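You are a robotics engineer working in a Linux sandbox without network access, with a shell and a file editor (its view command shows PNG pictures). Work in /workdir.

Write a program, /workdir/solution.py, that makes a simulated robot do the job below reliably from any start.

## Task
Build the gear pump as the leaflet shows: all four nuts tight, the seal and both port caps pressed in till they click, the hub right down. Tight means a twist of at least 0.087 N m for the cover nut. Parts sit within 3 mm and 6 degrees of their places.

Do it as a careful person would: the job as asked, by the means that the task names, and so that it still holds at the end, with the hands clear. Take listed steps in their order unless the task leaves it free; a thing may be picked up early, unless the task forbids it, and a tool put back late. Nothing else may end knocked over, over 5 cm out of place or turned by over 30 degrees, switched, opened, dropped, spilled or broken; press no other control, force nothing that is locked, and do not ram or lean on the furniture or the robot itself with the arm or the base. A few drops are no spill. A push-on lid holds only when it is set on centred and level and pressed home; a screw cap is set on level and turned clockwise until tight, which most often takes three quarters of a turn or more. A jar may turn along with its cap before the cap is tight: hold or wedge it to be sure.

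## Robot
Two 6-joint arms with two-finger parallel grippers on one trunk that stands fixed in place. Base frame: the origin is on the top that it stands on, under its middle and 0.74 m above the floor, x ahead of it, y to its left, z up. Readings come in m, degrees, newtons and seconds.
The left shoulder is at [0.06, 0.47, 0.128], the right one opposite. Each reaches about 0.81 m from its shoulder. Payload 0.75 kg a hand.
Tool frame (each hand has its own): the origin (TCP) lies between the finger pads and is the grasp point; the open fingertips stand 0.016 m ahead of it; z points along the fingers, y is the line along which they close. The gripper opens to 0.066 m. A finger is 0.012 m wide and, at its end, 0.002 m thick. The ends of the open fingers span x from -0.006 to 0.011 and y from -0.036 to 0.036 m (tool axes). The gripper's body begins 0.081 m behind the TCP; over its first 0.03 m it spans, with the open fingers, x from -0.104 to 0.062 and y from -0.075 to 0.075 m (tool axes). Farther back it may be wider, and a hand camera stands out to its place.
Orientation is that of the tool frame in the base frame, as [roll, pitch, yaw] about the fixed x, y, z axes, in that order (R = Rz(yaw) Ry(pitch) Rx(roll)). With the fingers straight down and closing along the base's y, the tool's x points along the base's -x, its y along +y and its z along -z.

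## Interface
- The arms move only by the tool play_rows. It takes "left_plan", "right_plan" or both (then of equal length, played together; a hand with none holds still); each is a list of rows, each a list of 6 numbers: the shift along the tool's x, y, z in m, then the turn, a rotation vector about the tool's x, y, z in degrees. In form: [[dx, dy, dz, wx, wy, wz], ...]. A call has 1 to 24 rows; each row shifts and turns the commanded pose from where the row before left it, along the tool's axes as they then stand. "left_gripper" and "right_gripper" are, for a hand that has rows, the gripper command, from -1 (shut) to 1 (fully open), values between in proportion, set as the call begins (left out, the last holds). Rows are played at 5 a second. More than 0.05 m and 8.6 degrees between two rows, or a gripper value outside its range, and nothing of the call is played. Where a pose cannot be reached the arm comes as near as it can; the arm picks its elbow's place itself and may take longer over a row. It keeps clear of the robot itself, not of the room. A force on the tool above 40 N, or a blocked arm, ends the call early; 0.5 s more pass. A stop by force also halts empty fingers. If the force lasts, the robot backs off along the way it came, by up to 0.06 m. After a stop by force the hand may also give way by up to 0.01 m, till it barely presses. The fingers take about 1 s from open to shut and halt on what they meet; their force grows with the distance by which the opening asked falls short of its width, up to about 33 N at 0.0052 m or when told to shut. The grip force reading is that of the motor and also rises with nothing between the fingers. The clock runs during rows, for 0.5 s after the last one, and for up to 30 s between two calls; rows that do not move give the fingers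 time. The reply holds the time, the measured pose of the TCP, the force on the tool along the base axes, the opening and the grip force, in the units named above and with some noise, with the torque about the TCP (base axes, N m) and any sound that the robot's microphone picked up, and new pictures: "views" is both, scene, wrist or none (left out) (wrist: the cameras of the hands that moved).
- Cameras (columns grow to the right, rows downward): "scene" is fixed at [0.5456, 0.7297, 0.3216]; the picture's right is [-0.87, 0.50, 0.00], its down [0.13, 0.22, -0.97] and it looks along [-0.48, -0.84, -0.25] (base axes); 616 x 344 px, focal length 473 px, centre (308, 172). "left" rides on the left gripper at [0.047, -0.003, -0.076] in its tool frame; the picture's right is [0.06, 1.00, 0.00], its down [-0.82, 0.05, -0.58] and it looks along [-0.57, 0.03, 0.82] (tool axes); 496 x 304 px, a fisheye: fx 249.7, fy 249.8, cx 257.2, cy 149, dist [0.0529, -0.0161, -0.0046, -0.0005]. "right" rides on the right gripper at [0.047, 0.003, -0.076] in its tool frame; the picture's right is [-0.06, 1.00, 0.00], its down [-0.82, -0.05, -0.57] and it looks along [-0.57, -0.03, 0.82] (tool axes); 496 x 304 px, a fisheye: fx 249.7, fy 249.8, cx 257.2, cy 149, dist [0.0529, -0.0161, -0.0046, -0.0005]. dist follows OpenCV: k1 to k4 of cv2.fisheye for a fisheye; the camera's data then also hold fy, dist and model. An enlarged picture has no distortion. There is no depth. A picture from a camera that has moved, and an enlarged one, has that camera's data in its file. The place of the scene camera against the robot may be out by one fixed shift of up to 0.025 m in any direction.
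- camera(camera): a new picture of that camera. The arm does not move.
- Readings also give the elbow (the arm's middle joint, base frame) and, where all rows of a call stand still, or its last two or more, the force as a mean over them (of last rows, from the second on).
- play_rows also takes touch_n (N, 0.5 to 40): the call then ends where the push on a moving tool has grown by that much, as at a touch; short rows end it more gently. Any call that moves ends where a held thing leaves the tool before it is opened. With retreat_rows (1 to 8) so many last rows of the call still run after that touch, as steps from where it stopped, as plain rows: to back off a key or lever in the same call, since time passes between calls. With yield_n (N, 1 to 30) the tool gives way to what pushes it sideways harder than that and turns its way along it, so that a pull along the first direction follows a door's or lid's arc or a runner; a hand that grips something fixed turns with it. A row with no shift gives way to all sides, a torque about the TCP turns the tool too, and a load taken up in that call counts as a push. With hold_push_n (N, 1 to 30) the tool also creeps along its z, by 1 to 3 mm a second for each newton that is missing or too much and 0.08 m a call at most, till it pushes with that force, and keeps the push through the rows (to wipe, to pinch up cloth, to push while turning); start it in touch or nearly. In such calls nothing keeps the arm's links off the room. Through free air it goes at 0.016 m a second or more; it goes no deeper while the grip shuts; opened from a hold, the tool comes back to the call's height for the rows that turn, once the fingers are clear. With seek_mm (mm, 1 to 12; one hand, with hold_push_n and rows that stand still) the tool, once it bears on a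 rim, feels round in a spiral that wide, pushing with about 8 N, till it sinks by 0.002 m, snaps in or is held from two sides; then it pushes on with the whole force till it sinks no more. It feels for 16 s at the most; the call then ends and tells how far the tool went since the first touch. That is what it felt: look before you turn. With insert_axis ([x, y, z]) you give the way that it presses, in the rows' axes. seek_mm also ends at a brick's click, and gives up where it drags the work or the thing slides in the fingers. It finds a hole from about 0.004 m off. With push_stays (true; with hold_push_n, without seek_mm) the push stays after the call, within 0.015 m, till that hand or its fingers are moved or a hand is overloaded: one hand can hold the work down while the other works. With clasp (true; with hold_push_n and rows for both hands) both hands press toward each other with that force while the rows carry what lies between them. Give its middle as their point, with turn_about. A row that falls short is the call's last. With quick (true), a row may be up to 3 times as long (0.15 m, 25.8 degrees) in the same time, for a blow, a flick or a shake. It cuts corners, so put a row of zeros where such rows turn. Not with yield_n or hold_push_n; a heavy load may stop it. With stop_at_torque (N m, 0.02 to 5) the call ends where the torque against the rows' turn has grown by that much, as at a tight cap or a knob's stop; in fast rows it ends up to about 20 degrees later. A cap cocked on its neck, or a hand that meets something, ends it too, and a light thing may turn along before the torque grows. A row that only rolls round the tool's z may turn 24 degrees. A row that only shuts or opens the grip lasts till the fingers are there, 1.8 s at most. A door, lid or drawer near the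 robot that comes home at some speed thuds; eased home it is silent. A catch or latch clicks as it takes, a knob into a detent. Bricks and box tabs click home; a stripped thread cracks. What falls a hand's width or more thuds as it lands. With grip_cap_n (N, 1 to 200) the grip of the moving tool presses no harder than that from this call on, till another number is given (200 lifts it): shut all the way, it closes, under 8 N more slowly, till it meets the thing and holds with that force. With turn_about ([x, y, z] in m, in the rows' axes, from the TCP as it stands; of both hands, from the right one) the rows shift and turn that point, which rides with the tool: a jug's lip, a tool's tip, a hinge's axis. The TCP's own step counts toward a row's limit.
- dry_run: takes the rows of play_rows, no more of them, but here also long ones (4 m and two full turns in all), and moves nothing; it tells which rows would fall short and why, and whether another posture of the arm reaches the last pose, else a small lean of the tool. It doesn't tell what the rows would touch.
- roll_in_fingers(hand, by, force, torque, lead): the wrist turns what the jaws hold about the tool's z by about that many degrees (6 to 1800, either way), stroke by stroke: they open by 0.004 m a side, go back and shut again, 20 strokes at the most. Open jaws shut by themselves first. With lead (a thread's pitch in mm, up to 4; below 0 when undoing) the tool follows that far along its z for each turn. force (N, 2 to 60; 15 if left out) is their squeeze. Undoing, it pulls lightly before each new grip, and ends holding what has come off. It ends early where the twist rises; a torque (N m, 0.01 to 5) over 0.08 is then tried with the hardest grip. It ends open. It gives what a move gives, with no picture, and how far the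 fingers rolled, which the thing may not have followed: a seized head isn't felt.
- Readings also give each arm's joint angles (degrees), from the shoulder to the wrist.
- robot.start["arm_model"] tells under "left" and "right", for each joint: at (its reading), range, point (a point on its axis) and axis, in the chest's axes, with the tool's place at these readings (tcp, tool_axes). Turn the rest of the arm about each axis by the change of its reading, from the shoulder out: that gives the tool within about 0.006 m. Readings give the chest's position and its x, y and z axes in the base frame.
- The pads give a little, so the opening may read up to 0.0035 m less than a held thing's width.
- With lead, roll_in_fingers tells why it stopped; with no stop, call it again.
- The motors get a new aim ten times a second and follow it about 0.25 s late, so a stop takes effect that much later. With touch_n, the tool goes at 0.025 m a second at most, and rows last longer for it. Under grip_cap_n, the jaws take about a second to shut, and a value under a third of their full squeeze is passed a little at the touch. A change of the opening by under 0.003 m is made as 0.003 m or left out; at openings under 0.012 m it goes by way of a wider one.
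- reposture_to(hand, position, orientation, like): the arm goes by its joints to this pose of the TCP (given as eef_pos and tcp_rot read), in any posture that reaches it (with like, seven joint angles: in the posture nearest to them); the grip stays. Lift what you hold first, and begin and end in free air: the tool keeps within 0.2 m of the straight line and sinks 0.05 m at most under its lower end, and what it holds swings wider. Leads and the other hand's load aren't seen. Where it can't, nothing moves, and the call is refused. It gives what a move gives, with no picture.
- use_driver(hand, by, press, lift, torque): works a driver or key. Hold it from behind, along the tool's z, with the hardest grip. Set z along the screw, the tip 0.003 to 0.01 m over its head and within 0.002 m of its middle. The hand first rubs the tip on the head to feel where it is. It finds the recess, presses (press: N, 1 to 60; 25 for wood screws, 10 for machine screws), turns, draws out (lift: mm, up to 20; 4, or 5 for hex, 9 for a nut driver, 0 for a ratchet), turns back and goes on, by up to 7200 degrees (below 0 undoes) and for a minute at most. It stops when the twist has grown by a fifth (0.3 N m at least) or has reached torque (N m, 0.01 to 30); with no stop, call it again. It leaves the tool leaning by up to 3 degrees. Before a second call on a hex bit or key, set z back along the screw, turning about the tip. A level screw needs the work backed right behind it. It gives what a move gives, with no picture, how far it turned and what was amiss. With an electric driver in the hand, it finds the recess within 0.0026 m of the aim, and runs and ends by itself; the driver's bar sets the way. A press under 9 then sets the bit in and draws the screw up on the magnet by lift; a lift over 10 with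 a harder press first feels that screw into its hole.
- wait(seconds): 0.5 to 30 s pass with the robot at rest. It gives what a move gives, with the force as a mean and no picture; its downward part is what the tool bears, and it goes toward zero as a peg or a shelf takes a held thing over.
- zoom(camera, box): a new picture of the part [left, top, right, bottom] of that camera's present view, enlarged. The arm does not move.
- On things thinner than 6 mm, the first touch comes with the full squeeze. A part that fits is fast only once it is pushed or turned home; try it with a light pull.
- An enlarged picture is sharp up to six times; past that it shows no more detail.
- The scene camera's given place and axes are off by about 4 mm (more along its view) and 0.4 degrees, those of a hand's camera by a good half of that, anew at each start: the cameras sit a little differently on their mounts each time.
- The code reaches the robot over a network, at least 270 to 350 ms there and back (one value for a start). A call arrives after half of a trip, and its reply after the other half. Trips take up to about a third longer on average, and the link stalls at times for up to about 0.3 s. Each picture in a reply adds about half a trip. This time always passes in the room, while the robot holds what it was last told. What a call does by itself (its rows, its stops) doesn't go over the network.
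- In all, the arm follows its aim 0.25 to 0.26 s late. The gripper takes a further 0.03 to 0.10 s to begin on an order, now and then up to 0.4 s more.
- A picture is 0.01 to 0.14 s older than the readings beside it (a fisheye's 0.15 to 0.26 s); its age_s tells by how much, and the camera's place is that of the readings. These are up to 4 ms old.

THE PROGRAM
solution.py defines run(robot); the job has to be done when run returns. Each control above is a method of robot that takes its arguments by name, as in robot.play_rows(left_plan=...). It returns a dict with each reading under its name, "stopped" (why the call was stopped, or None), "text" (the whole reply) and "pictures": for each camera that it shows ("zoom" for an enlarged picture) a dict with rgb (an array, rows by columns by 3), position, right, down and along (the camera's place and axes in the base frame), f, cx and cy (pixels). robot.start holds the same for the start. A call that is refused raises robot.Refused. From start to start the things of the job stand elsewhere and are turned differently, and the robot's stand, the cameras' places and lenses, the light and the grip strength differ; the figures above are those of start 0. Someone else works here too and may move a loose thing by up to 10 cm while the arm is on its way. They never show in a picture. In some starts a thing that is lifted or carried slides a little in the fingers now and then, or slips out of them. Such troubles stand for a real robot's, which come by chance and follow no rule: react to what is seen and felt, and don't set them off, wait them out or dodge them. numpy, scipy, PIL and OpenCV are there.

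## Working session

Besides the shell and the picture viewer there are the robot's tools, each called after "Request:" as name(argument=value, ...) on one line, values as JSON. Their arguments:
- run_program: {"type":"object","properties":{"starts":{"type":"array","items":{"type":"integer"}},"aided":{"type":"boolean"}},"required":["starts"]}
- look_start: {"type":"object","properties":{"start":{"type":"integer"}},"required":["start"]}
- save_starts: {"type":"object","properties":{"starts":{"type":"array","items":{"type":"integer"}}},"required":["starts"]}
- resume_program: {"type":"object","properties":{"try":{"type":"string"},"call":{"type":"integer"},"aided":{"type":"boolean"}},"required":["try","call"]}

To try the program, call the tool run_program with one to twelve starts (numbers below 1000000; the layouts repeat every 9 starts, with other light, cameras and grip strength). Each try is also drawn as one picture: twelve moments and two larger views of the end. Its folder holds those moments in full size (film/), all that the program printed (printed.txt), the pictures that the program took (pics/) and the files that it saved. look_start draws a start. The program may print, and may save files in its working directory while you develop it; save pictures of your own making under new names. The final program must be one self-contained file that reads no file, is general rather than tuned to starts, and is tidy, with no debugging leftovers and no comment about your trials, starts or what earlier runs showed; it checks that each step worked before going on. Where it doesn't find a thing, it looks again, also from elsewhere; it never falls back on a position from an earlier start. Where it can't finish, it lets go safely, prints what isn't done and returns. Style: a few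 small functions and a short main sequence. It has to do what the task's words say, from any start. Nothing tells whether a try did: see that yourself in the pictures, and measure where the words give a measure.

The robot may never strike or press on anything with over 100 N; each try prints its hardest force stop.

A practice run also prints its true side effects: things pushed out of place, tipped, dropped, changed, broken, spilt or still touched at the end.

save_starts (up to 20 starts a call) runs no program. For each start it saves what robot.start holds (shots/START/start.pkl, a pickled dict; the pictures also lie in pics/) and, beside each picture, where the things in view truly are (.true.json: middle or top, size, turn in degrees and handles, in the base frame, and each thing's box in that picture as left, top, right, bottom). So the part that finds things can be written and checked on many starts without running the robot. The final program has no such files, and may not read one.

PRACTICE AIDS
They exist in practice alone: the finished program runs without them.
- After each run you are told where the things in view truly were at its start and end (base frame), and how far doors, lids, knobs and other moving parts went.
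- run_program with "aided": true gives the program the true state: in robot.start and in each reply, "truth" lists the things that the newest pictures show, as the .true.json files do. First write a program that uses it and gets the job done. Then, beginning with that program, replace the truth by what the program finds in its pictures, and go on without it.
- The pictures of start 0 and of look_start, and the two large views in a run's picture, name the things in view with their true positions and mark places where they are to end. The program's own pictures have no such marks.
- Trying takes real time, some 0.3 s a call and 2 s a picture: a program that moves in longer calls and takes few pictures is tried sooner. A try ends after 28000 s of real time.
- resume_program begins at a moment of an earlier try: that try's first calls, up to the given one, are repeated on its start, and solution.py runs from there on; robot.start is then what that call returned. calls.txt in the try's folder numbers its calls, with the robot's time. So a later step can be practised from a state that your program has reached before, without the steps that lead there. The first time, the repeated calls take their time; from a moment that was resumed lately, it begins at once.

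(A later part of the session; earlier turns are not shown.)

Request:
run_program(starts=[506,508,613,619,621,622,625,409,408,301,306,208])

```text
start 506: the program ran to its end; ended at 2178 s after 1003 calls; force stops 0; side effects: none; picture: runs/041_start506/film.png
truly, at the start (base frame, m): drive gear middle [0.069, -0.275, 0.045], turned 90.0 degrees; idler gear middle [0.069, -0.21, 0.027], turned 90.0 degrees; wear plate middle [0.17, -0.299, 0.018], turned 90.0 degrees; wear plate middle [0.164, -0.168, 0.018], turned 85.0 degrees; thick washer middle [0.123, 0.171, 0.018], turned 90.0 degrees; thick washer middle [0.123, 0.217, 0.018], turned 90.0 degrees; thick washer middle [0.123, 0.263, 0.018], turned 90.0 degrees; thick washer middle [0.123, 0.309, 0.018], turned 90.0 degrees; gear case middle [0.267, -0.21, 0.01], turned 97.0 degrees; front cover middle [-0.014, 0.212, 0.01], turned 118.0 degrees; coupling hub middle [0.074, 0.294, 0.011], turned 80.0 degrees; cover nut middle [0.177, 0.192, 0.013], turned 92.0 degrees; cover nut middle [0.157, 0.235, 0.013], turned 83.0 degrees; cover nut middle [0.171, 0.281, 0.013], turned 104.0 degrees; cover nut middle [0.182, 0.308, 0.013], turned 89.0 degrees; shaft seal middle [0.069, -0.146, 0.02], turned 90.0 degrees
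truly, at the end (base frame, m): drive gear middle [0.115, 0.002, 0.062], turned 89.0 degrees; wear plate middle [0.115, 0.015, 0.032], turned 90.0 degrees; wear plate middle [0.115, 0.015, 0.056], turned 90.0 degrees; thick washer middle [0.133, 0.053, 0.079], turned 84.0 degrees; thick washer middle [0.097, -0.021, 0.079], turned 86.0 degrees; thick washer middle [0.097, 0.052, 0.079], turned 89.0 degrees; thick washer middle [0.133, -0.021, 0.079], turned 89.0 degrees; gear case middle [0.115, 0.015, 0.044], turned 90.0 degrees; front cover middle [0.115, 0.016, 0.068], turned 90.0 degrees; coupling hub middle [0.115, 0.002, 0.098], turned 89.0 degrees; cover nut middle [0.097, -0.022, 0.085], turned -96.0 degrees; cover nut middle [0.133, 0.052, 0.085], turned -158.0 degrees; cover nut middle [0.133, -0.022, 0.085], turned 84.0 degrees; cover nut middle [0.097, 0.052, 0.085], turned -40.0 degrees; port cap middle [0.101, 0.029, 0.08], turned 89.0 degrees; port cap middle [0.129, 0.029, 0.081], turned 90.0 degrees
[305] the left arm had to stop: the front cover slipped out; trying again
calls 1003 clock 2178.1 real 4495

start 508: the program ran to its end; ended at 2120 s after 966 calls; force stops 0; side effects: none; picture: runs/041_start508/film.png
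truly, at the start (base frame, m): drive gear middle [0.069, -0.275, 0.045], turned 90.0 degrees; idler gear middle [0.069, -0.21, 0.027], turned 90.0 degrees; dowel pin middle [0.02, -0.242, 0.028], turned 90.0 degrees; wear plate middle [0.169, -0.305, 0.018], turned 87.0 degrees; dowel pin middle [0.02, -0.178, 0.028], turned 90.0 degrees; wear plate middle [0.17, -0.171, 0.018], turned 90.0 degrees; thick washer middle [0.123, 0.171, 0.018], turned 90.0 degrees; thick washer middle [0.123, 0.217, 0.018], turned 90.0 degrees; thick washer middle [0.123, 0.263, 0.018], turned 90.0 degrees; thick washer middle [0.123, 0.309, 0.018], turned 90.0 degrees; gear case middle [0.269, -0.094, 0.01], turned 111.0 degrees; front cover middle [0.002, 0.153, 0.01], turned 67.0 degrees; coupling hub middle [0.033, 0.282, 0.011], turned 89.0 degrees; cover nut middle [0.167, 0.171, 0.021], turned 90.0 degrees; cover nut middle [0.181, 0.23, 0.013], turned 84.0 degrees; cover nut middle [0.175, 0.277, 0.013], turned 70.0 degrees
truly, at the end (base frame, m): drive gear middle [0.115, 0.002, 0.062], turned 89.0 degrees; wear plate middle [0.115, 0.015, 0.032], turned 89.0 degrees; wear plate middle [0.115, 0.015, 0.056], turned 90.0 degrees; thick washer middle [0.133, 0.052, 0.079], turned 89.0 degrees; thick washer middle [0.096, -0.022, 0.079], turned 89.0 degrees; thick washer middle [0.097, 0.052, 0.079], turned 89.0 degrees; thick washer middle [0.132, -0.022, 0.079], turned 89.0 degrees; gear case middle [0.115, 0.015, 0.044], turned 89.0 degrees; front cover middle [0.115, 0.015, 0.068], turned 89.0 degrees; coupling hub middle [0.115, 0.001, 0.098], turned 90.0 degrees; cover nut middle [0.097, -0.022, 0.085], turned 36.0 degrees; cover nut middle [0.133, 0.052, 0.085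], turned 95.0 degrees; cover nut middle [0.097, 0.052, 0.085], turned 32.0 degrees; cover nut middle [0.133, -0.022, 0.085], turned 92.0 degrees; port cap middle [0.101, 0.028, 0.08], turned 90.0 degrees; port cap middle [0.129, 0.028, 0.08], turned 90.0 degrees
calls 966 clock 2119.9 real 4292

start 613: the program ran to its end; ended at 1932 s after 874 calls; force stops 0; side effects: none; picture: runs/041_start613/film.png
truly, at the start (base frame, m): drive gear middle [0.069, -0.275, 0.045], turned 90.0 degrees; idler gear middle [0.069, -0.21, 0.027], turned 90.0 degrees; wear plate middle [0.174, -0.298, 0.018], turned 89.0 degrees; wear plate middle [0.169, -0.169, 0.018], turned 88.0 degrees; gear case middle [0.29, -0.146, 0.01], turned 102.0 degrees; front cover middle [-0.026, 0.144, 0.01], turned 88.0 degrees; coupling hub middle [0.079, 0.271, 0.011], turned 116.0 degrees; cover nut middle [0.139, 0.173, 0.013], turned 98.0 degrees; cover nut middle [0.167, 0.217, 0.021], turned 90.0 degrees; cover nut middle [0.158, 0.243, 0.013], turned 88.0 degrees; cover nut middle [0.159, 0.27, 0.013], turned 100.0 degrees; shaft seal middle [0.069, -0.146, 0.02], turned 90.0 degrees; port cap middle [0.245, -0.01, 0.018], turned 90.0 degrees; port cap middle [0.245, 0.04, 0.018], turned 90.0 degrees; nut driver middle [0.21, 0.203, 0.015], turned -92.0 degrees
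truly, at the end (base frame, m): drive gear middle [0.115, 0.002, 0.062], turned 88.0 degrees; wear plate middle [0.114, 0.015, 0.032], turned 90.0 degrees; wear plate middle [0.114, 0.015, 0.056], turned 90.0 degrees; thick washer middle [0.097, -0.021, 0.079], turned 88.0 degrees; thick washer middle [0.133, -0.021, 0.079], turned 89.0 degrees; gear case middle [0.114, 0.015, 0.044], turned 90.0 degrees; front cover middle [0.115, 0.016, 0.068], turned 90.0 degrees; coupling hub middle [0.114, 0.002, 0.098], turned 87.0 degrees; cover nut middle [0.097, 0.052, 0.085], turned 158.0 degrees; cover nut middle [0.097, -0.022, 0.085], turned 41.0 degrees; cover nut middle [0.133, 0.052, 0.085], turned 102.0 degrees; cover nut middle [0.133, -0.022, 0.085], turned 33.0 degrees; shaft seal middle [0.115, 0.002, 0.077], turned 90.0 degrees; port cap middle [0.1, 0.029, 0.08], turned 90.0 degrees; port cap middle [0.128, 0.029, 0.08], turned 90.0 degrees; nut driver middle [0.21, 0.203, 0.015], turned -92.0 degrees
calls 874 clock 1931.8 real 4118

start 619: the program ran to its end; ended at 740 s after 255 calls; force stops 1, the hardest at 42 N; side effects: gear wear is still touched; picture: runs/041_start619/film.png
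truly, at the start (base frame, m): drive gear middle [0.069, -0.275, 0.045], turned 90.0 degrees; idler gear middle [0.069, -0.21, 0.027], turned 90.0 degrees; wear plate middle [0.162, -0.295, 0.018], turned 92.0 degrees; wear plate middle [0.17, -0.171, 0.018], turned 90.0 degrees; thick washer middle [0.123, 0.171, 0.018], turned 90.0 degrees; thick washer middle [0.123, 0.217, 0.018], turned 90.0 degrees; thick washer middle [0.123, 0.263, 0.018], turned 90.0 degrees; thick washer middle [0.123, 0.309, 0.018], turned 90.0 degrees; gear case middle [0.257, -0.138, 0.01], turned 75.0 degrees; front cover middle [-0.006, 0.215, 0.01], turned 106.0 degrees; coupling hub middle [0.074, 0.269, 0.011], turned 90.0 degrees; cover nut middle [0.175, 0.184, 0.013], turned 105.0 degrees; cover nut middle [0.154, 0.213, 0.013], turned 88.0 degrees; cover nut middle [0.178, 0.241, 0.013], turned 91.0 degrees; cover nut middle [0.169, 0.298, 0.013], turned 83.0 degrees; shaft seal middle [0.069, -0.146, 0.02], turned 90.0 degrees
truly, at the end (base frame, m): drive gear middle [0.069, -0.275, 0.045], turned 90.0 degrees; idler gear middle [0.069, -0.21, 0.027], turned 90.0 degrees; wear plate middle [0.301, -0.426, 0.196], turned 75.0 degrees; wear plate middle [0.17, -0.171, 0.018], turned 90.0 degrees; thick washer middle [0.123, 0.171, 0.018], turned 90.0 degrees; thick washer middle [0.123, 0.217, 0.018], turned 90.0 degrees; thick washer middle [0.123, 0.263, 0.018], turned 90.0 degrees; thick washer middle [0.123, 0.309, 0.018], turned 90.0 degrees; gear case middle [0.257, -0.138, 0.01], turned 75.0 degrees; front cover middle [-0.006, 0.215, 0.01], turned 106.0 degrees; coupling hub middle [0.074, 0.269, 0.011], turned 90.0 degrees; cover nut middle [0.175, 0.184, 0.013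], turned 105.0 degrees; cover nut middle [0.154, 0.213, 0.013], turned 88.0 degrees; cover nut middle [0.178, 0.241, 0.013], turned 91.0 degrees; cover nut middle [0.169, 0.298, 0.013], turned 83.0 degrees; shaft seal middle [0.069, -0.146, 0.02], turned 90.0 degrees
[123] the right arm had to stop: the wear plate slipped out; trying again
[148] the right arm had to stop: stopped in row 20 (right hand): the force on the tool passed its limit at 42 N (the readings are from after the stop); the commanded pose is now the measured one; trying again
[188] no wear plate could be found and taken; trying again
[220] no wear plate could be found and taken; trying again
[247] no wear plate could be found and taken; trying again
[253] Stopped: the wear plate could not be fitted. Not fitted: wear plate, gear case, drive gear, idler gear, wear plate, front cover, washer, washer, washer, washer, nut, nut, nut, nut, red cap, blue cap, seal, hub
calls 255 clock 739.8 real 1553

start 621: the program ran to its end; ended at 2037 s after 928 calls; force stops 0; side effects: none; picture: runs/041_start621/film.png
truly, at the start (base frame, m): drive gear middle [0.069, -0.275, 0.045], turned 90.0 degrees; idler gear middle [0.069, -0.21, 0.027], turned 90.0 degrees; dowel pin middle [0.02, -0.242, 0.028], turned 90.0 degrees; wear plate middle [0.17, -0.299, 0.018], turned 90.0 degrees; dowel pin middle [0.02, -0.178, 0.028], turned 90.0 degrees; wear plate middle [0.175, -0.166, 0.018], turned 93.0 degrees; thick washer middle [0.123, 0.171, 0.018], turned 90.0 degrees; thick washer middle [0.123, 0.217, 0.018], turned 90.0 degrees; thick washer middle [0.123, 0.263, 0.018], turned 90.0 degrees; thick washer middle [0.123, 0.309, 0.018], turned 90.0 degrees; gear case middle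 [0.265, -0.132, 0.01], turned 88.0 degrees; front cover middle [0.063, 0.146, 0.01], turned 99.0 degrees; coupling hub middle [0.055, 0.271, 0.011], turned 113.0 degrees; cover nut middle [0.158, 0.177, 0.013], turned 84.0 degrees; cover nut middle [0.18, 0.223, 0.013], turned 81.0 degrees; cover nut middle [0.155, 0.273, 0.013], turned 91.0 degrees
truly, at the end (base frame, m): drive gear middle [0.115, 0.002, 0.062], turned 90.0 degrees; idler gear middle [0.115, 0.029, 0.044], turned 76.0 degrees; wear plate middle [0.115, 0.015, 0.032], turned 90.0 degrees; wear plate middle [0.115, 0.016, 0.056], turned 90.0 degrees; thick washer middle [0.133, 0.053, 0.079], turned 87.0 degrees; thick washer middle [0.097, -0.022, 0.079], turned 90.0 degrees; thick washer middle [0.097, 0.052, 0.079], turned 89.0 degrees; thick washer middle [0.133, -0.022, 0.079], turned 89.0 degrees; gear case middle [0.115, 0.015, 0.044], turned 90.0 degrees; front cover middle [0.115, 0.016, 0.068], turned 90.0 degrees; coupling hub middle [0.115, 0.002, 0.098], turned 90.0 degrees; cover nut middle [0.097, -0.022, 0.085], turned 41.0 degrees; cover nut middle [0.133, 0.052, 0.085], turned -96.0 degrees; cover nut middle [0.133, -0.022, 0.085], turned 28.0 degrees; cover nut middle [0.097, 0.052, 0.085], turned 27.0 degrees; shaft seal middle [0.115, 0.002, 0.077], turned 88.0 degrees
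calls 928 clock 2036.6 real 4185

start 622: the program ran to its end; ended at 1277 s after 459 calls; force stops 0; side effects: none; picture: runs/041_start622/film.png
truly, at the start (base frame, m): drive gear middle [0.069, -0.275, 0.045], turned 90.0 degrees; idler gear middle [0.069, -0.21, 0.027], turned 90.0 degrees; dowel pin middle [0.02, -0.242, 0.028], turned 90.0 degrees; wear plate middle [0.174, -0.298, 0.018], turned 89.0 degrees; dowel pin middle [0.02, -0.178, 0.028], turned 90.0 degrees; wear plate middle [0.169, -0.169, 0.018], turned 88.0 degrees; thick washer middle [0.123, 0.171, 0.018], turned 90.0 degrees; thick washer middle [0.123, 0.217, 0.018], turned 90.0 degrees; thick washer middle [0.123, 0.263, 0.018], turned 90.0 degrees; thick washer middle [0.123, 0.309, 0.018], turned 90.0 degrees; gear case middle [0.29, -0.146, 0.01], turned 102.0 degrees; front cover middle [-0.026, 0.144, 0.01], turned 88.0 degrees; coupling hub middle [0.079, 0.271, 0.011], turned 116.0 degrees; cover nut middle [0.139, 0.173, 0.013], turned 98.0 degrees; cover nut middle [0.167, 0.217, 0.021], turned 90.0 degrees; cover nut middle [0.158, 0.243, 0.013], turned 88.0 degrees
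truly, at the end (base frame, m): drive gear middle [0.114, 0.001, 0.062], turned 90.0 degrees; dowel pin middle [0.135, 0.015, 0.04], turned 89.0 degrees; wear plate middle [0.115, 0.014, 0.032], turned 90.0 degrees; dowel pin middle [0.094, 0.015, 0.04], turned 90.0 degrees; wear plate middle [0.169, -0.169, 0.018], turned 88.0 degrees; thick washer middle [0.123, 0.171, 0.018], turned 90.0 degrees; thick washer middle [0.123, 0.217, 0.018], turned 90.0 degrees; thick washer middle [0.123, 0.263, 0.018], turned 90.0 degrees; thick washer middle [0.123, 0.309, 0.018], turned 90.0 degrees; gear case middle [0.114, 0.014, 0.044], turned 90.0 degrees; front cover middle [-0.026, 0.144, 0.01], turned 88.0 degrees; coupling hub middle [0.079, 0.271, 0.011], turned 116.0 degrees; cover nut middle [0.139, 0.173, 0.013], turned 98.0 degrees; cover nut middle [0.167, 0.217, 0.021], turned 90.0 degrees; cover nut middle [0.158, 0.243, 0.013], turned 88.0 degrees; cover nut middle [0.159, 0.27, 0.013], turned 100.0 degrees
[225] the right arm had to stop: the idler gear slipped out; trying again
[290] no idler gear could be found and taken; trying again
[343] no idler gear could be found and taken; trying again
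[404] no idler gear could be found and taken; trying again
[452] no idler gear could be found and taken; trying again
[457] Stopped: the idler gear could not be fitted. Not fitted: idler gear, wear plate, front cover, washer, washer, washer, washer, nut, nut, nut, nut, red cap, blue cap, seal, hub
calls 459 clock 1276.5 real 2152

start 625: the program ran to its end; ended at 2657 s after 1141 calls; force stops 0; side effects: none; picture: runs/041_start625/film.png
truly, at the start (base frame, m): drive gear middle [0.069, -0.275, 0.045], turned 90.0 degrees; idler gear middle [0.069, -0.21, 0.027], turned 90.0 degrees; dowel pin middle [0.02, -0.242, 0.028], turned 90.0 degrees; wear plate middle [0.169, -0.305, 0.018], turned 87.0 degrees; dowel pin middle [0.02, -0.178, 0.028], turned 90.0 degrees; wear plate middle [0.17, -0.171, 0.018], turned 90.0 degrees; thick washer middle [0.123, 0.171, 0.018], turned 90.0 degrees; thick washer middle [0.123, 0.217, 0.018], turned 90.0 degrees; thick washer middle [0.123, 0.263, 0.018], turned 90.0 degrees; thick washer middle [0.123, 0.309, 0.018], turned 90.0 degrees; gear case middle [0.269, -0.094, 0.01], turned 111.0 degrees; front cover middle [0.002, 0.153, 0.01], turned 67.0 degrees; coupling hub middle [0.033, 0.282, 0.011], turned 89.0 degrees; cover nut middle [0.167, 0.171, 0.021], turned 90.0 degrees; cover nut middle [0.181, 0.23, 0.013], turned 84.0 degrees; cover nut middle [0.175, 0.277, 0.013], turned 70.0 degrees
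truly, at the end (base frame, m): drive gear middle [0.115, 0.002, 0.062], turned 76.0 degrees; wear plate middle [0.115, 0.015, 0.032], turned 90.0 degrees; wear plate middle [0.115, 0.015, 0.056], turned 90.0 degrees; thick washer middle [0.133, 0.053, 0.079], turned 83.0 degrees; thick washer middle [0.097, -0.021, 0.079], turned 89.0 degrees; thick washer middle [0.097, 0.053, 0.079], turned 89.0 degrees; thick washer middle [0.133, -0.022, 0.079], turned 89.0 degrees; gear case middle [0.115, 0.015, 0.044], turned 90.0 degrees; front cover middle [0.115, 0.016, 0.068], turned 90.0 degrees; coupling hub middle [0.115, 0.002, 0.098], turned 73.0 degrees; cover nut middle [0.097, -0.022, 0.085], turned 5.0 degrees; cover nut middle [0.133, 0.052, 0.085], turned -133.0 degrees; cover nut middle [0.097, 0.052, 0.085], turned 22.0 degrees; cover nut middle [0.133, -0.022, 0.085], turned 82.0 degrees; port cap middle [0.101, 0.029, 0.08], turned 90.0 degrees; port cap middle [0.129, 0.029, 0.08], turned 90.0 degrees
[297] the drive gear does not go in; trying again
calls 1141 clock 2657.3 real 5260

start 409: the program ran to its end; ended at 1965 s after 913 calls; force stops 0; side effects: none; picture: runs/041_start409/film.png
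truly, at the start (base frame, m): drive gear middle [0.069, -0.275, 0.045], turned 90.0 degrees; idler gear middle [0.069, -0.21, 0.027], turned 90.0 degrees; dowel pin middle [0.02, -0.242, 0.028], turned 90.0 degrees; wear plate middle [0.169, -0.305, 0.018], turned 87.0 degrees; dowel pin middle [0.02, -0.178, 0.028], turned 90.0 degrees; wear plate middle [0.17, -0.171, 0.018], turned 90.0 degrees; thick washer middle [0.123, 0.171, 0.018], turned 90.0 degrees; thick washer middle [0.123, 0.217, 0.018], turned 90.0 degrees; thick washer middle [0.123, 0.263, 0.018], turned 90.0 degrees; thick washer middle [0.123, 0.309, 0.018], turned 90.0 degrees; gear case middle [0.269, -0.094, 0.01], turned 111.0 degrees; front cover middle [0.002, 0.153, 0.01], turned 67.0 degrees; coupling hub middle [0.033, 0.282, 0.011], turned 89.0 degrees; cover nut middle [0.167, 0.171, 0.021], turned 90.0 degrees; cover nut middle [0.181, 0.23, 0.013], turned 84.0 degrees; cover nut middle [0.175, 0.277, 0.013], turned 70.0 degrees
truly, at the end (base frame, m): drive gear middle [0.115, 0.002, 0.062], turned 88.0 degrees; wear plate middle [0.115, 0.016, 0.032], turned 90.0 degrees; wear plate middle [0.115, 0.016, 0.056], turned 90.0 degrees; thick washer middle [0.133, 0.052, 0.079], turned 88.0 degrees; thick washer middle [0.097, -0.021, 0.079], turned 89.0 degrees; thick washer middle [0.097, 0.052, 0.079], turned 89.0 degrees; thick washer middle [0.133, -0.021, 0.079], turned 87.0 degrees; gear case middle [0.114, 0.015, 0.044], turned 90.0 degrees; front cover middle [0.115, 0.015, 0.068], turned 90.0 degrees; coupling hub middle [0.115, 0.002, 0.098], turned 88.0 degrees; cover nut middle [0.097, -0.022, 0.085], turned 38.0 degrees; cover nut middle [0.133, 0.052, 0.085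], turned 96.0 degrees; cover nut middle [0.097, 0.052, 0.085], turned 31.0 degrees; cover nut middle [0.133, -0.022, 0.085], turned 96.0 degrees; port cap middle [0.101, 0.028, 0.08], turned 90.0 degrees; port cap middle [0.129, 0.028, 0.08], turned 89.0 degrees
calls 913 clock 1965.0 real 4291

start 408: the program ran to its end; ended at 2167 s after 996 calls; force stops 0; side effects: none; picture: runs/041_start408/film.png
truly, at the start (base frame, m): drive gear middle [0.069, -0.275, 0.045], turned 90.0 degrees; idler gear middle [0.069, -0.21, 0.027], turned 90.0 degrees; dowel pin middle [0.02, -0.242, 0.028], turned 90.0 degrees; wear plate middle [0.17, -0.299, 0.018], turned 90.0 degrees; dowel pin middle [0.02, -0.178, 0.028], turned 90.0 degrees; wear plate middle [0.157, -0.184, 0.017], turned 89.0 degrees; thick washer middle [0.123, 0.171, 0.018], turned 90.0 degrees; thick washer middle [0.123, 0.217, 0.018], turned 90.0 degrees; thick washer middle [0.123, 0.263, 0.018], turned 90.0 degrees; thick washer middle [0.123, 0.309, 0.018], turned 90.0 degrees; gear case middle [0.248, -0.118, 0.01], turned 99.0 degrees; front cover middle [-0.039, 0.118, 0.01], turned 65.0 degrees; coupling hub middle [0.081, 0.215, 0.011], turned 98.0 degrees; cover nut middle [0.157, 0.167, 0.013], turned 80.0 degrees; cover nut middle [0.166, 0.232, 0.013], turned -20.0 degrees; cover nut middle [0.171, 0.247, 0.013], turned -34.0 degrees
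truly, at the end (base frame, m): drive gear middle [0.115, 0.002, 0.062], turned 89.0 degrees; wear plate middle [0.115, 0.015, 0.032], turned 89.0 degrees; wear plate middle [0.114, 0.015, 0.056], turned 89.0 degrees; thick washer middle [0.133, 0.052, 0.079], turned 89.0 degrees; thick washer middle [0.096, -0.021, 0.079], turned 89.0 degrees; thick washer middle [0.097, 0.052, 0.079], turned 89.0 degrees; thick washer middle [0.133, -0.022, 0.079], turned 89.0 degrees; gear case middle [0.115, 0.015, 0.044], turned 89.0 degrees; front cover middle [0.115, 0.015, 0.068], turned 90.0 degrees; coupling hub middle [0.115, 0.002, 0.098], turned 88.0 degrees; cover nut middle [0.097, -0.022, 0.085], turned -23.0 degrees; cover nut middle [0.133, 0.052, 0.085], turned -24.0 degrees; cover nut middle [0.097, 0.052, 0.085], turned -84.0 degrees; cover nut middle [0.133, -0.022, 0.085], turned 95.0 degrees; port cap middle [0.101, 0.028, 0.08], turned 90.0 degrees; port cap middle [0.129, 0.028, 0.08], turned 90.0 degrees
calls 996 clock 2166.8 real 4618

start 301: the program ran to its end; ended at 1971 s after 900 calls; force stops 0; side effects: none; picture: runs/041_start301/film.png
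truly, at the start (base frame, m): drive gear middle [0.069, -0.275, 0.045], turned 90.0 degrees; idler gear middle [0.069, -0.21, 0.027], turned 90.0 degrees; dowel pin middle [0.02, -0.242, 0.028], turned 90.0 degrees; wear plate middle [0.169, -0.305, 0.018], turned 87.0 degrees; dowel pin middle [0.02, -0.178, 0.028], turned 90.0 degrees; wear plate middle [0.17, -0.171, 0.018], turned 90.0 degrees; thick washer middle [0.123, 0.171, 0.018], turned 90.0 degrees; thick washer middle [0.123, 0.217, 0.018], turned 90.0 degrees; thick washer middle [0.123, 0.263, 0.018], turned 90.0 degrees; thick washer middle [0.123, 0.309, 0.018], turned 90.0 degrees; gear case middle [0.269, -0.094, 0.01], turned 111.0 degrees; front cover middle [0.002, 0.153, 0.01], turned 67.0 degrees; coupling hub middle [0.033, 0.282, 0.011], turned 89.0 degrees; cover nut middle [0.167, 0.171, 0.021], turned 90.0 degrees; cover nut middle [0.181, 0.23, 0.013], turned 84.0 degrees; cover nut middle [0.175, 0.277, 0.013], turned 70.0 degrees
truly, at the end (base frame, m): drive gear middle [0.115, 0.002, 0.062], turned 89.0 degrees; wear plate middle [0.115, 0.016, 0.032], turned 90.0 degrees; wear plate middle [0.115, 0.015, 0.056], turned 90.0 degrees; thick washer middle [0.133, 0.053, 0.079], turned 88.0 degrees; thick washer middle [0.097, -0.022, 0.079], turned 89.0 degrees; thick washer middle [0.097, 0.053, 0.079], turned 89.0 degrees; thick washer middle [0.133, -0.022, 0.079], turned 89.0 degrees; gear case middle [0.115, 0.016, 0.044], turned 90.0 degrees; front cover middle [0.115, 0.015, 0.068], turned 90.0 degrees; coupling hub middle [0.115, 0.002, 0.098], turned 88.0 degrees; cover nut middle [0.097, -0.022, 0.085], turned 95.0 degrees; cover nut middle [0.133, 0.052, 0.085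], turned 96.0 degrees; cover nut middle [0.133, -0.022, 0.085], turned 33.0 degrees; cover nut middle [0.097, 0.052, 0.085], turned 91.0 degrees; port cap middle [0.101, 0.028, 0.08], turned 90.0 degrees; port cap middle [0.129, 0.028, 0.08], turned 89.0 degrees
calls 900 clock 1971.1 real 4238

start 306: the program ran to its end; ended at 2175 s after 955 calls; force stops 0; side effects: none; picture: runs/041_start306/film.png
truly, at the start (base frame, m): drive gear middle [0.069, -0.275, 0.045], turned 90.0 degrees; idler gear middle [0.069, -0.21, 0.027], turned 90.0 degrees; dowel pin middle [0.02, -0.242, 0.028], turned 90.0 degrees; wear plate middle [0.17, -0.299, 0.018], turned 90.0 degrees; dowel pin middle [0.02, -0.178, 0.028], turned 90.0 degrees; wear plate middle [0.175, -0.166, 0.018], turned 93.0 degrees; thick washer middle [0.123, 0.171, 0.018], turned 90.0 degrees; thick washer middle [0.123, 0.217, 0.018], turned 90.0 degrees; thick washer middle [0.123, 0.263, 0.018], turned 90.0 degrees; thick washer middle [0.123, 0.309, 0.018], turned 90.0 degrees; gear case middle [0.265, -0.132, 0.01], turned 88.0 degrees; front cover middle [0.063, 0.146, 0.01], turned 99.0 degrees; coupling hub middle [0.055, 0.271, 0.011], turned 113.0 degrees; cover nut middle [0.158, 0.177, 0.013], turned 84.0 degrees; cover nut middle [0.18, 0.223, 0.013], turned 81.0 degrees; cover nut middle [0.155, 0.273, 0.013], turned 91.0 degrees
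truly, at the end (base frame, m): drive gear middle [0.115, 0.002, 0.062], turned 91.0 degrees; wear plate middle [0.114, 0.015, 0.032], turned 90.0 degrees; wear plate middle [0.114, 0.015, 0.056], turned 90.0 degrees; thick washer middle [0.133, 0.053, 0.079], turned 89.0 degrees; thick washer middle [0.097, -0.021, 0.079], turned 92.0 degrees; thick washer middle [0.097, 0.052, 0.079], turned 90.0 degrees; thick washer middle [0.132, -0.021, 0.079], turned 89.0 degrees; gear case middle [0.114, 0.016, 0.044], turned 90.0 degrees; front cover middle [0.114, 0.016, 0.068], turned 90.0 degrees; coupling hub middle [0.114, 0.002, 0.098], turned 92.0 degrees; cover nut middle [0.097, -0.022, 0.085], turned 35.0 degrees; cover nut middle [0.133, 0.052, 0.085], turned 98.0 degrees; cover nut middle [0.097, 0.052, 0.085], turned 36.0 degrees; cover nut middle [0.133, -0.022, 0.085], turned 93.0 degrees; shaft seal middle [0.114, 0.002, 0.077], turned 88.0 degrees; port cap middle [0.101, 0.029, 0.08], turned 90.0 degrees
calls 955 clock 2174.4 real 4313

start 208: the program ran to its end; ended at 2022 s after 933 calls; force stops 0; side effects: none; picture: runs/041_start208/film.png
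truly, at the start (base frame, m): drive gear middle [0.069, -0.275, 0.045], turned 90.0 degrees; idler gear middle [0.069, -0.21, 0.027], turned 90.0 degrees; dowel pin middle [0.02, -0.242, 0.028], turned 90.0 degrees; wear plate middle [0.174, -0.298, 0.018], turned 89.0 degrees; dowel pin middle [0.02, -0.178, 0.028], turned 90.0 degrees; wear plate middle [0.169, -0.169, 0.018], turned 88.0 degrees; thick washer middle [0.123, 0.171, 0.018], turned 90.0 degrees; thick washer middle [0.123, 0.217, 0.018], turned 90.0 degrees; thick washer middle [0.123, 0.263, 0.018], turned 90.0 degrees; thick washer middle [0.123, 0.309, 0.018], turned 90.0 degrees; gear case middle [0.29, -0.146, 0.01], turned 102.0 degrees; front cover middle [-0.026, 0.144, 0.01], turned 88.0 degrees; coupling hub middle [0.079, 0.271, 0.011], turned 116.0 degrees; cover nut middle [0.139, 0.173, 0.013], turned 98.0 degrees; cover nut middle [0.167, 0.217, 0.021], turned 90.0 degrees; cover nut middle [0.158, 0.243, 0.013], turned 88.0 degrees
truly, at the end (base frame, m): drive gear middle [0.115, 0.002, 0.062], turned 89.0 degrees; wear plate middle [0.115, 0.015, 0.032], turned 90.0 degrees; wear plate middle [0.115, 0.015, 0.056], turned 90.0 degrees; thick washer middle [0.133, 0.052, 0.079], turned 127.0 degrees; thick washer middle [0.097, -0.022, 0.079], turned 87.0 degrees; thick washer middle [0.097, 0.052, 0.079], turned 89.0 degrees; thick washer middle [0.133, -0.022, 0.079], turned 89.0 degrees; gear case middle [0.115, 0.015, 0.044], turned 90.0 degrees; front cover middle [0.115, 0.015, 0.068], turned 90.0 degrees; coupling hub middle [0.115, 0.002, 0.098], turned 89.0 degrees; cover nut middle [0.097, -0.022, 0.085], turned -12.0 degrees; cover nut middle [0.097, 0.052, 0.085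], turned 23.0 degrees; cover nut middle [0.133, 0.052, 0.085], turned -113.0 degrees; cover nut middle [0.133, -0.022, 0.085], turned 24.0 degrees; port cap middle [0.101, 0.029, 0.08], turned 88.0 degrees; port cap middle [0.129, 0.028, 0.08], turned 90.0 degrees
calls 933 clock 2022.1 real 4178
```

```bash
cd /workdir; f=runs/041_start619/trace.txt; n=$(grep -n "^STEP 2 " $f | cut -d: -f1); sed -n "$n,\$p" $f | grep -vE "fit@|look f|reach|stops so far: [0-9], the hardest at 42 N$|sup 0.[0-5]" | cut -c1-160 | sed -n 8,75p
```

```text
  GRIP wear plate (270, 0, 0) clear 9.0 cpu 0.03
  110 t262.2 r mv [ 158.8 -289.4   44.2] err [0.2 0.6 2.6] [ 0.3 -0.4  0.3] F [0.4, 0.9, 3.4] w 65.8 
    search@111 PLATE [ 159.8 -293.5   16.2    1.6] d [ 0.9 -1.1  0.6  0.1 -0.  -0.3] sup 0.96
  GRIP wear plate (270, 0, 0) clear 9.0 cpu 0.05
  113 t264.9 r mv [ 159.7 -290.6   36.7] err [ 1.9 -0.1  1.5] [ 0.2 -0.2  0. ] F [0.2, 1.5, 2.7] w 65.8 
  116 t273.3 r ARR [ 159.7 -290.6   22.7] err [-0.6  0.3  0.2] [ 0.1 -0.   0.1] F [2.2, -0.1, 2.7] w 65.8 
    search@117 PLATE [ 159.7 -293.8   16.6    1.6] d [-0.  -0.3  0.4  0.1 -0.1  0. ] sup 0.95
  118 t276.1 r mv [ 159.7 -290.8   13.6] err [-0.4  0.1 -0.5] [-0. -0.  0.] F [0.6, 0.5, 2.8] w 65.8 
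  119 grip 0.0 -> w 55.7 f 29.8 [ 158.9 -291.1   12.5]
  120 t280.9 r mv [ 159.7 -290.8   38.6] err [-1.5 -0.7 -0.9] [-0.1  0.3 -0. ] F [-1.5, -1.1, -3.1] w 52.1 
  PICK wear plate True
   # 122 play_rows stopped in row 1 (right hand): the held thing left the tool; the commanded pose is now the measured one
TROUBLE the right arm had to stop: the wear plate slipped out; trying again
  124 grip 18.0 -> w 18.0 f 0.2 [ 157.8 -291.5   38.3]
  125 t289.1 r mv [ 158.6 -291.8  114.9] err [-1.  -0.4 -0.6] [0.2 0.  0.2] F [0.0, -1.6, -3.6] w 18.0 
  126 t294.0 r mv [110.5   6.1 115. ] err [-1.3 -0.7 -2. ] [-0.6  0.2 -0.1] F [-1.6, -5.5, -1.0] w 65.5 
  128 t298.3 r mv [117.6   9.1 115. ] err [ 0.7 -0.1 -0.4] [-0.1 -0.1 -0.4] F [0.3, 0.1, 2.0] w 65.5 
    search@129 PLATE [110.9  15.8  26.6   0.2] d [  0.3  -0.3 -34.9  -0.1  -0.1   0.2] sup 0.64
CHECK wear plate least 0 None
  131 t305.0 r mv [ 158.5 -330.   220. ] err [ 1.4 -0.5  3.3] [ 0.4 -0.  -0.5] F [0.5, 3.2, 2.4] w 65.5 
    search@132 PLATE [ 166.8 -167.9   16.7    0.1] d [-0.8 -2.1  2.5  0.   0.   0.1] sup 0.95
    search@132 PLATE [ 154.7 -292.3    5.1    2.1] d [ 1.2  1.4 -9.1  0.  -0.  -1.9] sup 0.74
    search@132 PLATE [ 155.3 -294.1   15.4    2. ] d [  1.3  -0.4   1.7  -0.4 -36.4  -2.2] sup 0.95
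    search@132 PLATE [ 167.  -164.5   11.8    0.1] d [-0.6 -8.7 13.6  0.2 -0.   0.1] sup 0.92
    search@132 PLATE [ 154.7 -291.5    1.2    2. ] d [ 1.  -1.8  3.   0.  -0.  -2. ] sup 0.72
    search@132 PLATE [ 155.3 -293.6   13.6    1.8] d [ -2.9  -4.   15.2   0.3 -35.5  -2.1] sup 0.95
  SPOT PLATE [ 158. -295.] [[155.0, -294.0, 15.0], [167.0, -168.0, 17.0], [167.0, -165.0, 12.0]] cpu 3.29
  GRIP wear plate (270, 0, 0) clear 9.0 cpu 0.03
  134 t314.2 r mv [ 145.3 -291.3   42.1] err [-0.8  2.9  1.9] [0.5 0.  0.2] F [-0.8, 1.0, 2.3] w 65.5 
    search@135 PLATE [ 156.5 -297.1   15.5    1.7] d [ 1.  -3.1 -0.3  0.  -0.  -0.3] sup 0.96
  GRIP wear plate None clear None cpu 0.35
  GRIP hole (270, 0, 0) clear 9.0 cpu 0.04
  144 t324.6 r mv [ 155.5 -307.    39.8] err [1.3 1.2 1.7] [ 0.4 -0.2 -0.1] F [-0.8, 2.0, 2.3] w 0.0 
  146 t329.7 r ARR [ 155.5 -307.    26.8] err [ 0.7  0.3 -0.2] [ 0.1 -0.2 -0.1] F [1.8, 0.6, 2.2] w 0.0 
   # 147 play_rows stops so far: 1, the hardest at 42 N | stopped in row 20 (right hand): the force on the tool passed its limit at 42 N (the readings are from 
TROUBLE the right arm had to stop: stopped in row 20 (right hand): the force on the tool passed its limit at 42 N (the readings are from after the stop); the co
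  149 grip 18.0 -> w 0.0 f 0.0 [ 152.9 -297.2   15.3]
  150 t346.1 r mv [ 153.9 -297.2  114.8] err [-0.7  0.1 -1.5] [0.1 0.2 0.1] F [-0.4, 0.7, -5.4] w 0.0 
  151 t351.0 r mv [110.5   6.1 115. ] err [-2.1 -0.6 -3.1] [-0.6  0.1  0. ] F [1.3, -2.9, -0.8] w 0.0 
  153 t355.5 r mv [117.6   9.1 115. ] err [ 0.6  0.6 -1.6] [-0.2  0.  -0.2] F [0.0, 1.7, 0.6] w 0.0 
CHECK wear plate least 0 None
  156 t362.4 r mv [ 158.5 -330.   220. ] err [ 0.9 -0.4  1.7] [ 0.2 -0.1 -0.7] F [1.2, 2.5, 0.9] w 0.5 
  SPOT PLATE [ 158. -295.] [] cpu 4.09
  158 t368.8 r mv [ 140. -330.  220.] err [-0.2  0.1  1.1] [ 0.4 -0.1 -0. ] F [2.3, 2.8, 0.7] w 0.7 
  SPOT PLATE [ 140 -280] [] cpu 4.18
  160 t377.1 r mv [ 140. -170.  220.] err [-0.6 -1.7 -3.1] [-0.4  0.2 -0.1] F [-0.6, -5.1, -4.1] w 0.7 
  SPOT PLATE [ 140 -120] [] cpu 4.4
  162 t384.9 r mv [140. -30. 220.] err [ 0.8  0.3 -3.8] [-0.5  0.3 -0.1] F [0.1, -4.6, -3.3] w 1.0 
  SPOT PLATE [140  20] [] cpu 4.32
  164 t393.4 r mv [ 140. -250.  220.] err [ 1.2  1.1 -0.6] [-0.  -0.1 -0.2] F [0.8, 4.4, -0.1] w 1.0 
  SPOT PLATE [  20 -200] [] cpu 4.27
  166 t401.5 r mv [ 140. -120.  220.] err [-1.3  1.9 -2.5] [-0.3  0.1  0.1] F [-0.4, -6.0, -5.0] w 1.2 
    search@167 PLATE [ 165.6 -169.    15.1    0.1] d [ 0.5 -0.1 -0.4 -0.  -0.   0.1] sup 0.66
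    search@167 PLATE [ 165.6 -169.4   16.     0.1] d [  0.3  -0.5   0.7  -9.  -19.   -1.4] sup 0.67
    search@167 PLATE [ 166.  -169.1   10.9    0.1] d [-1.1 -0.2 11.4 -0.  -0.   0.1] sup 0.67
    search@167 PLATE [ 165.8 -169.4   14.4    0.2] d [ -5.4  -0.5  14.   -8.1 -19.9  -1.2] sup 0.67
  SPOT PLATE [ 20 -70] [] cpu 4.43
  168 t410.9 r mv [ 280. -280.  220.] err [ 0.1 -0.5  0.7] [ 0.  -0.  -0.3] F [2.2, 3.3, 0.0] w 1.2 
  SPOT PLATE [ 280 -230] [] cpu 4.49
  170 t419.6 r mv [ 280. -120.  220.] err [-1.2  1.2 -3.8] [-0.3  0.3 -0. ] F [-2.8, -4.0, -3.8] w 1.2 
    search@171 PLATE [ 166.1 -166.3   16.1    0.2] d [-1.   0.6 -2.3  0.   0.   0.2] sup 0.96
    search@171 PLATE [ 165.3 -166.2   14.     0.2] d [ 4.2 -1.3 11.6  0.   0.1  0.2] sup 0.96
  SPOT PLATE [280 -70] [[166.0, -166.0, 16.0]] cpu 3.21
  GRIP wear plate (270, 0, 0) clear 9.0 cpu 0.03
  173 t427.9 r mv [ 166.1 -163.3   44.6] err [0.  1.2 0.9] [-0.2 -0.1 -0.4] F [0.1, 1.2, 0.5] w 1.2 
  PICK wear plate False
  175 t433.7 r mv [ 280. -120.  220.] err [ 0.8 -0.7 -3. ] [-0.4  0.4 -0.1] F [-4.8, -5.8, -4.9] w 1.2 
    search@176 PLATE [ 166.  -166.5   16.7    0.1] d [-1.1  0.4 -1.6 -0.  -0.   0.1] sup 0.97
```

View /workdir/runs/041_start619/film.png

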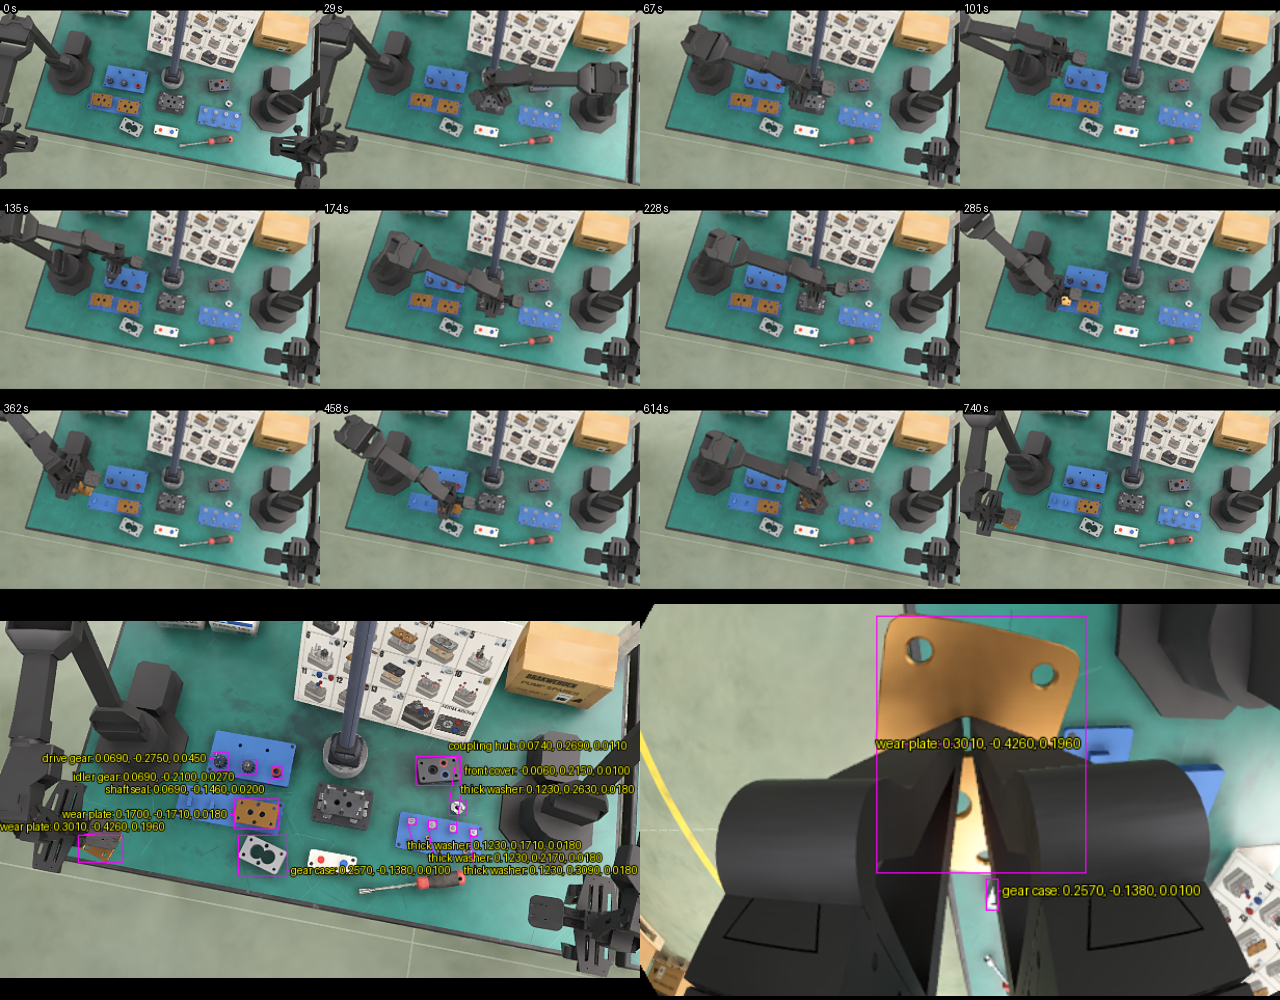

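```bash
cd /workdir; ls; wc -l src/*
```

```text
__pycache__
build.sh
dev
mont.py
pics
runs
shots
solution.py
src
start0
tr.sh
   65 src/00_head.py
  103 src/10_shape.py
  100 src/20_parts.py
  153 src/30_view.py
  278 src/40_arm.py
   76 src/50_survey.py
  353 src/60_pick.py
  163 src/70_fit.py
  113 src/80_job.py
 1404 total
```

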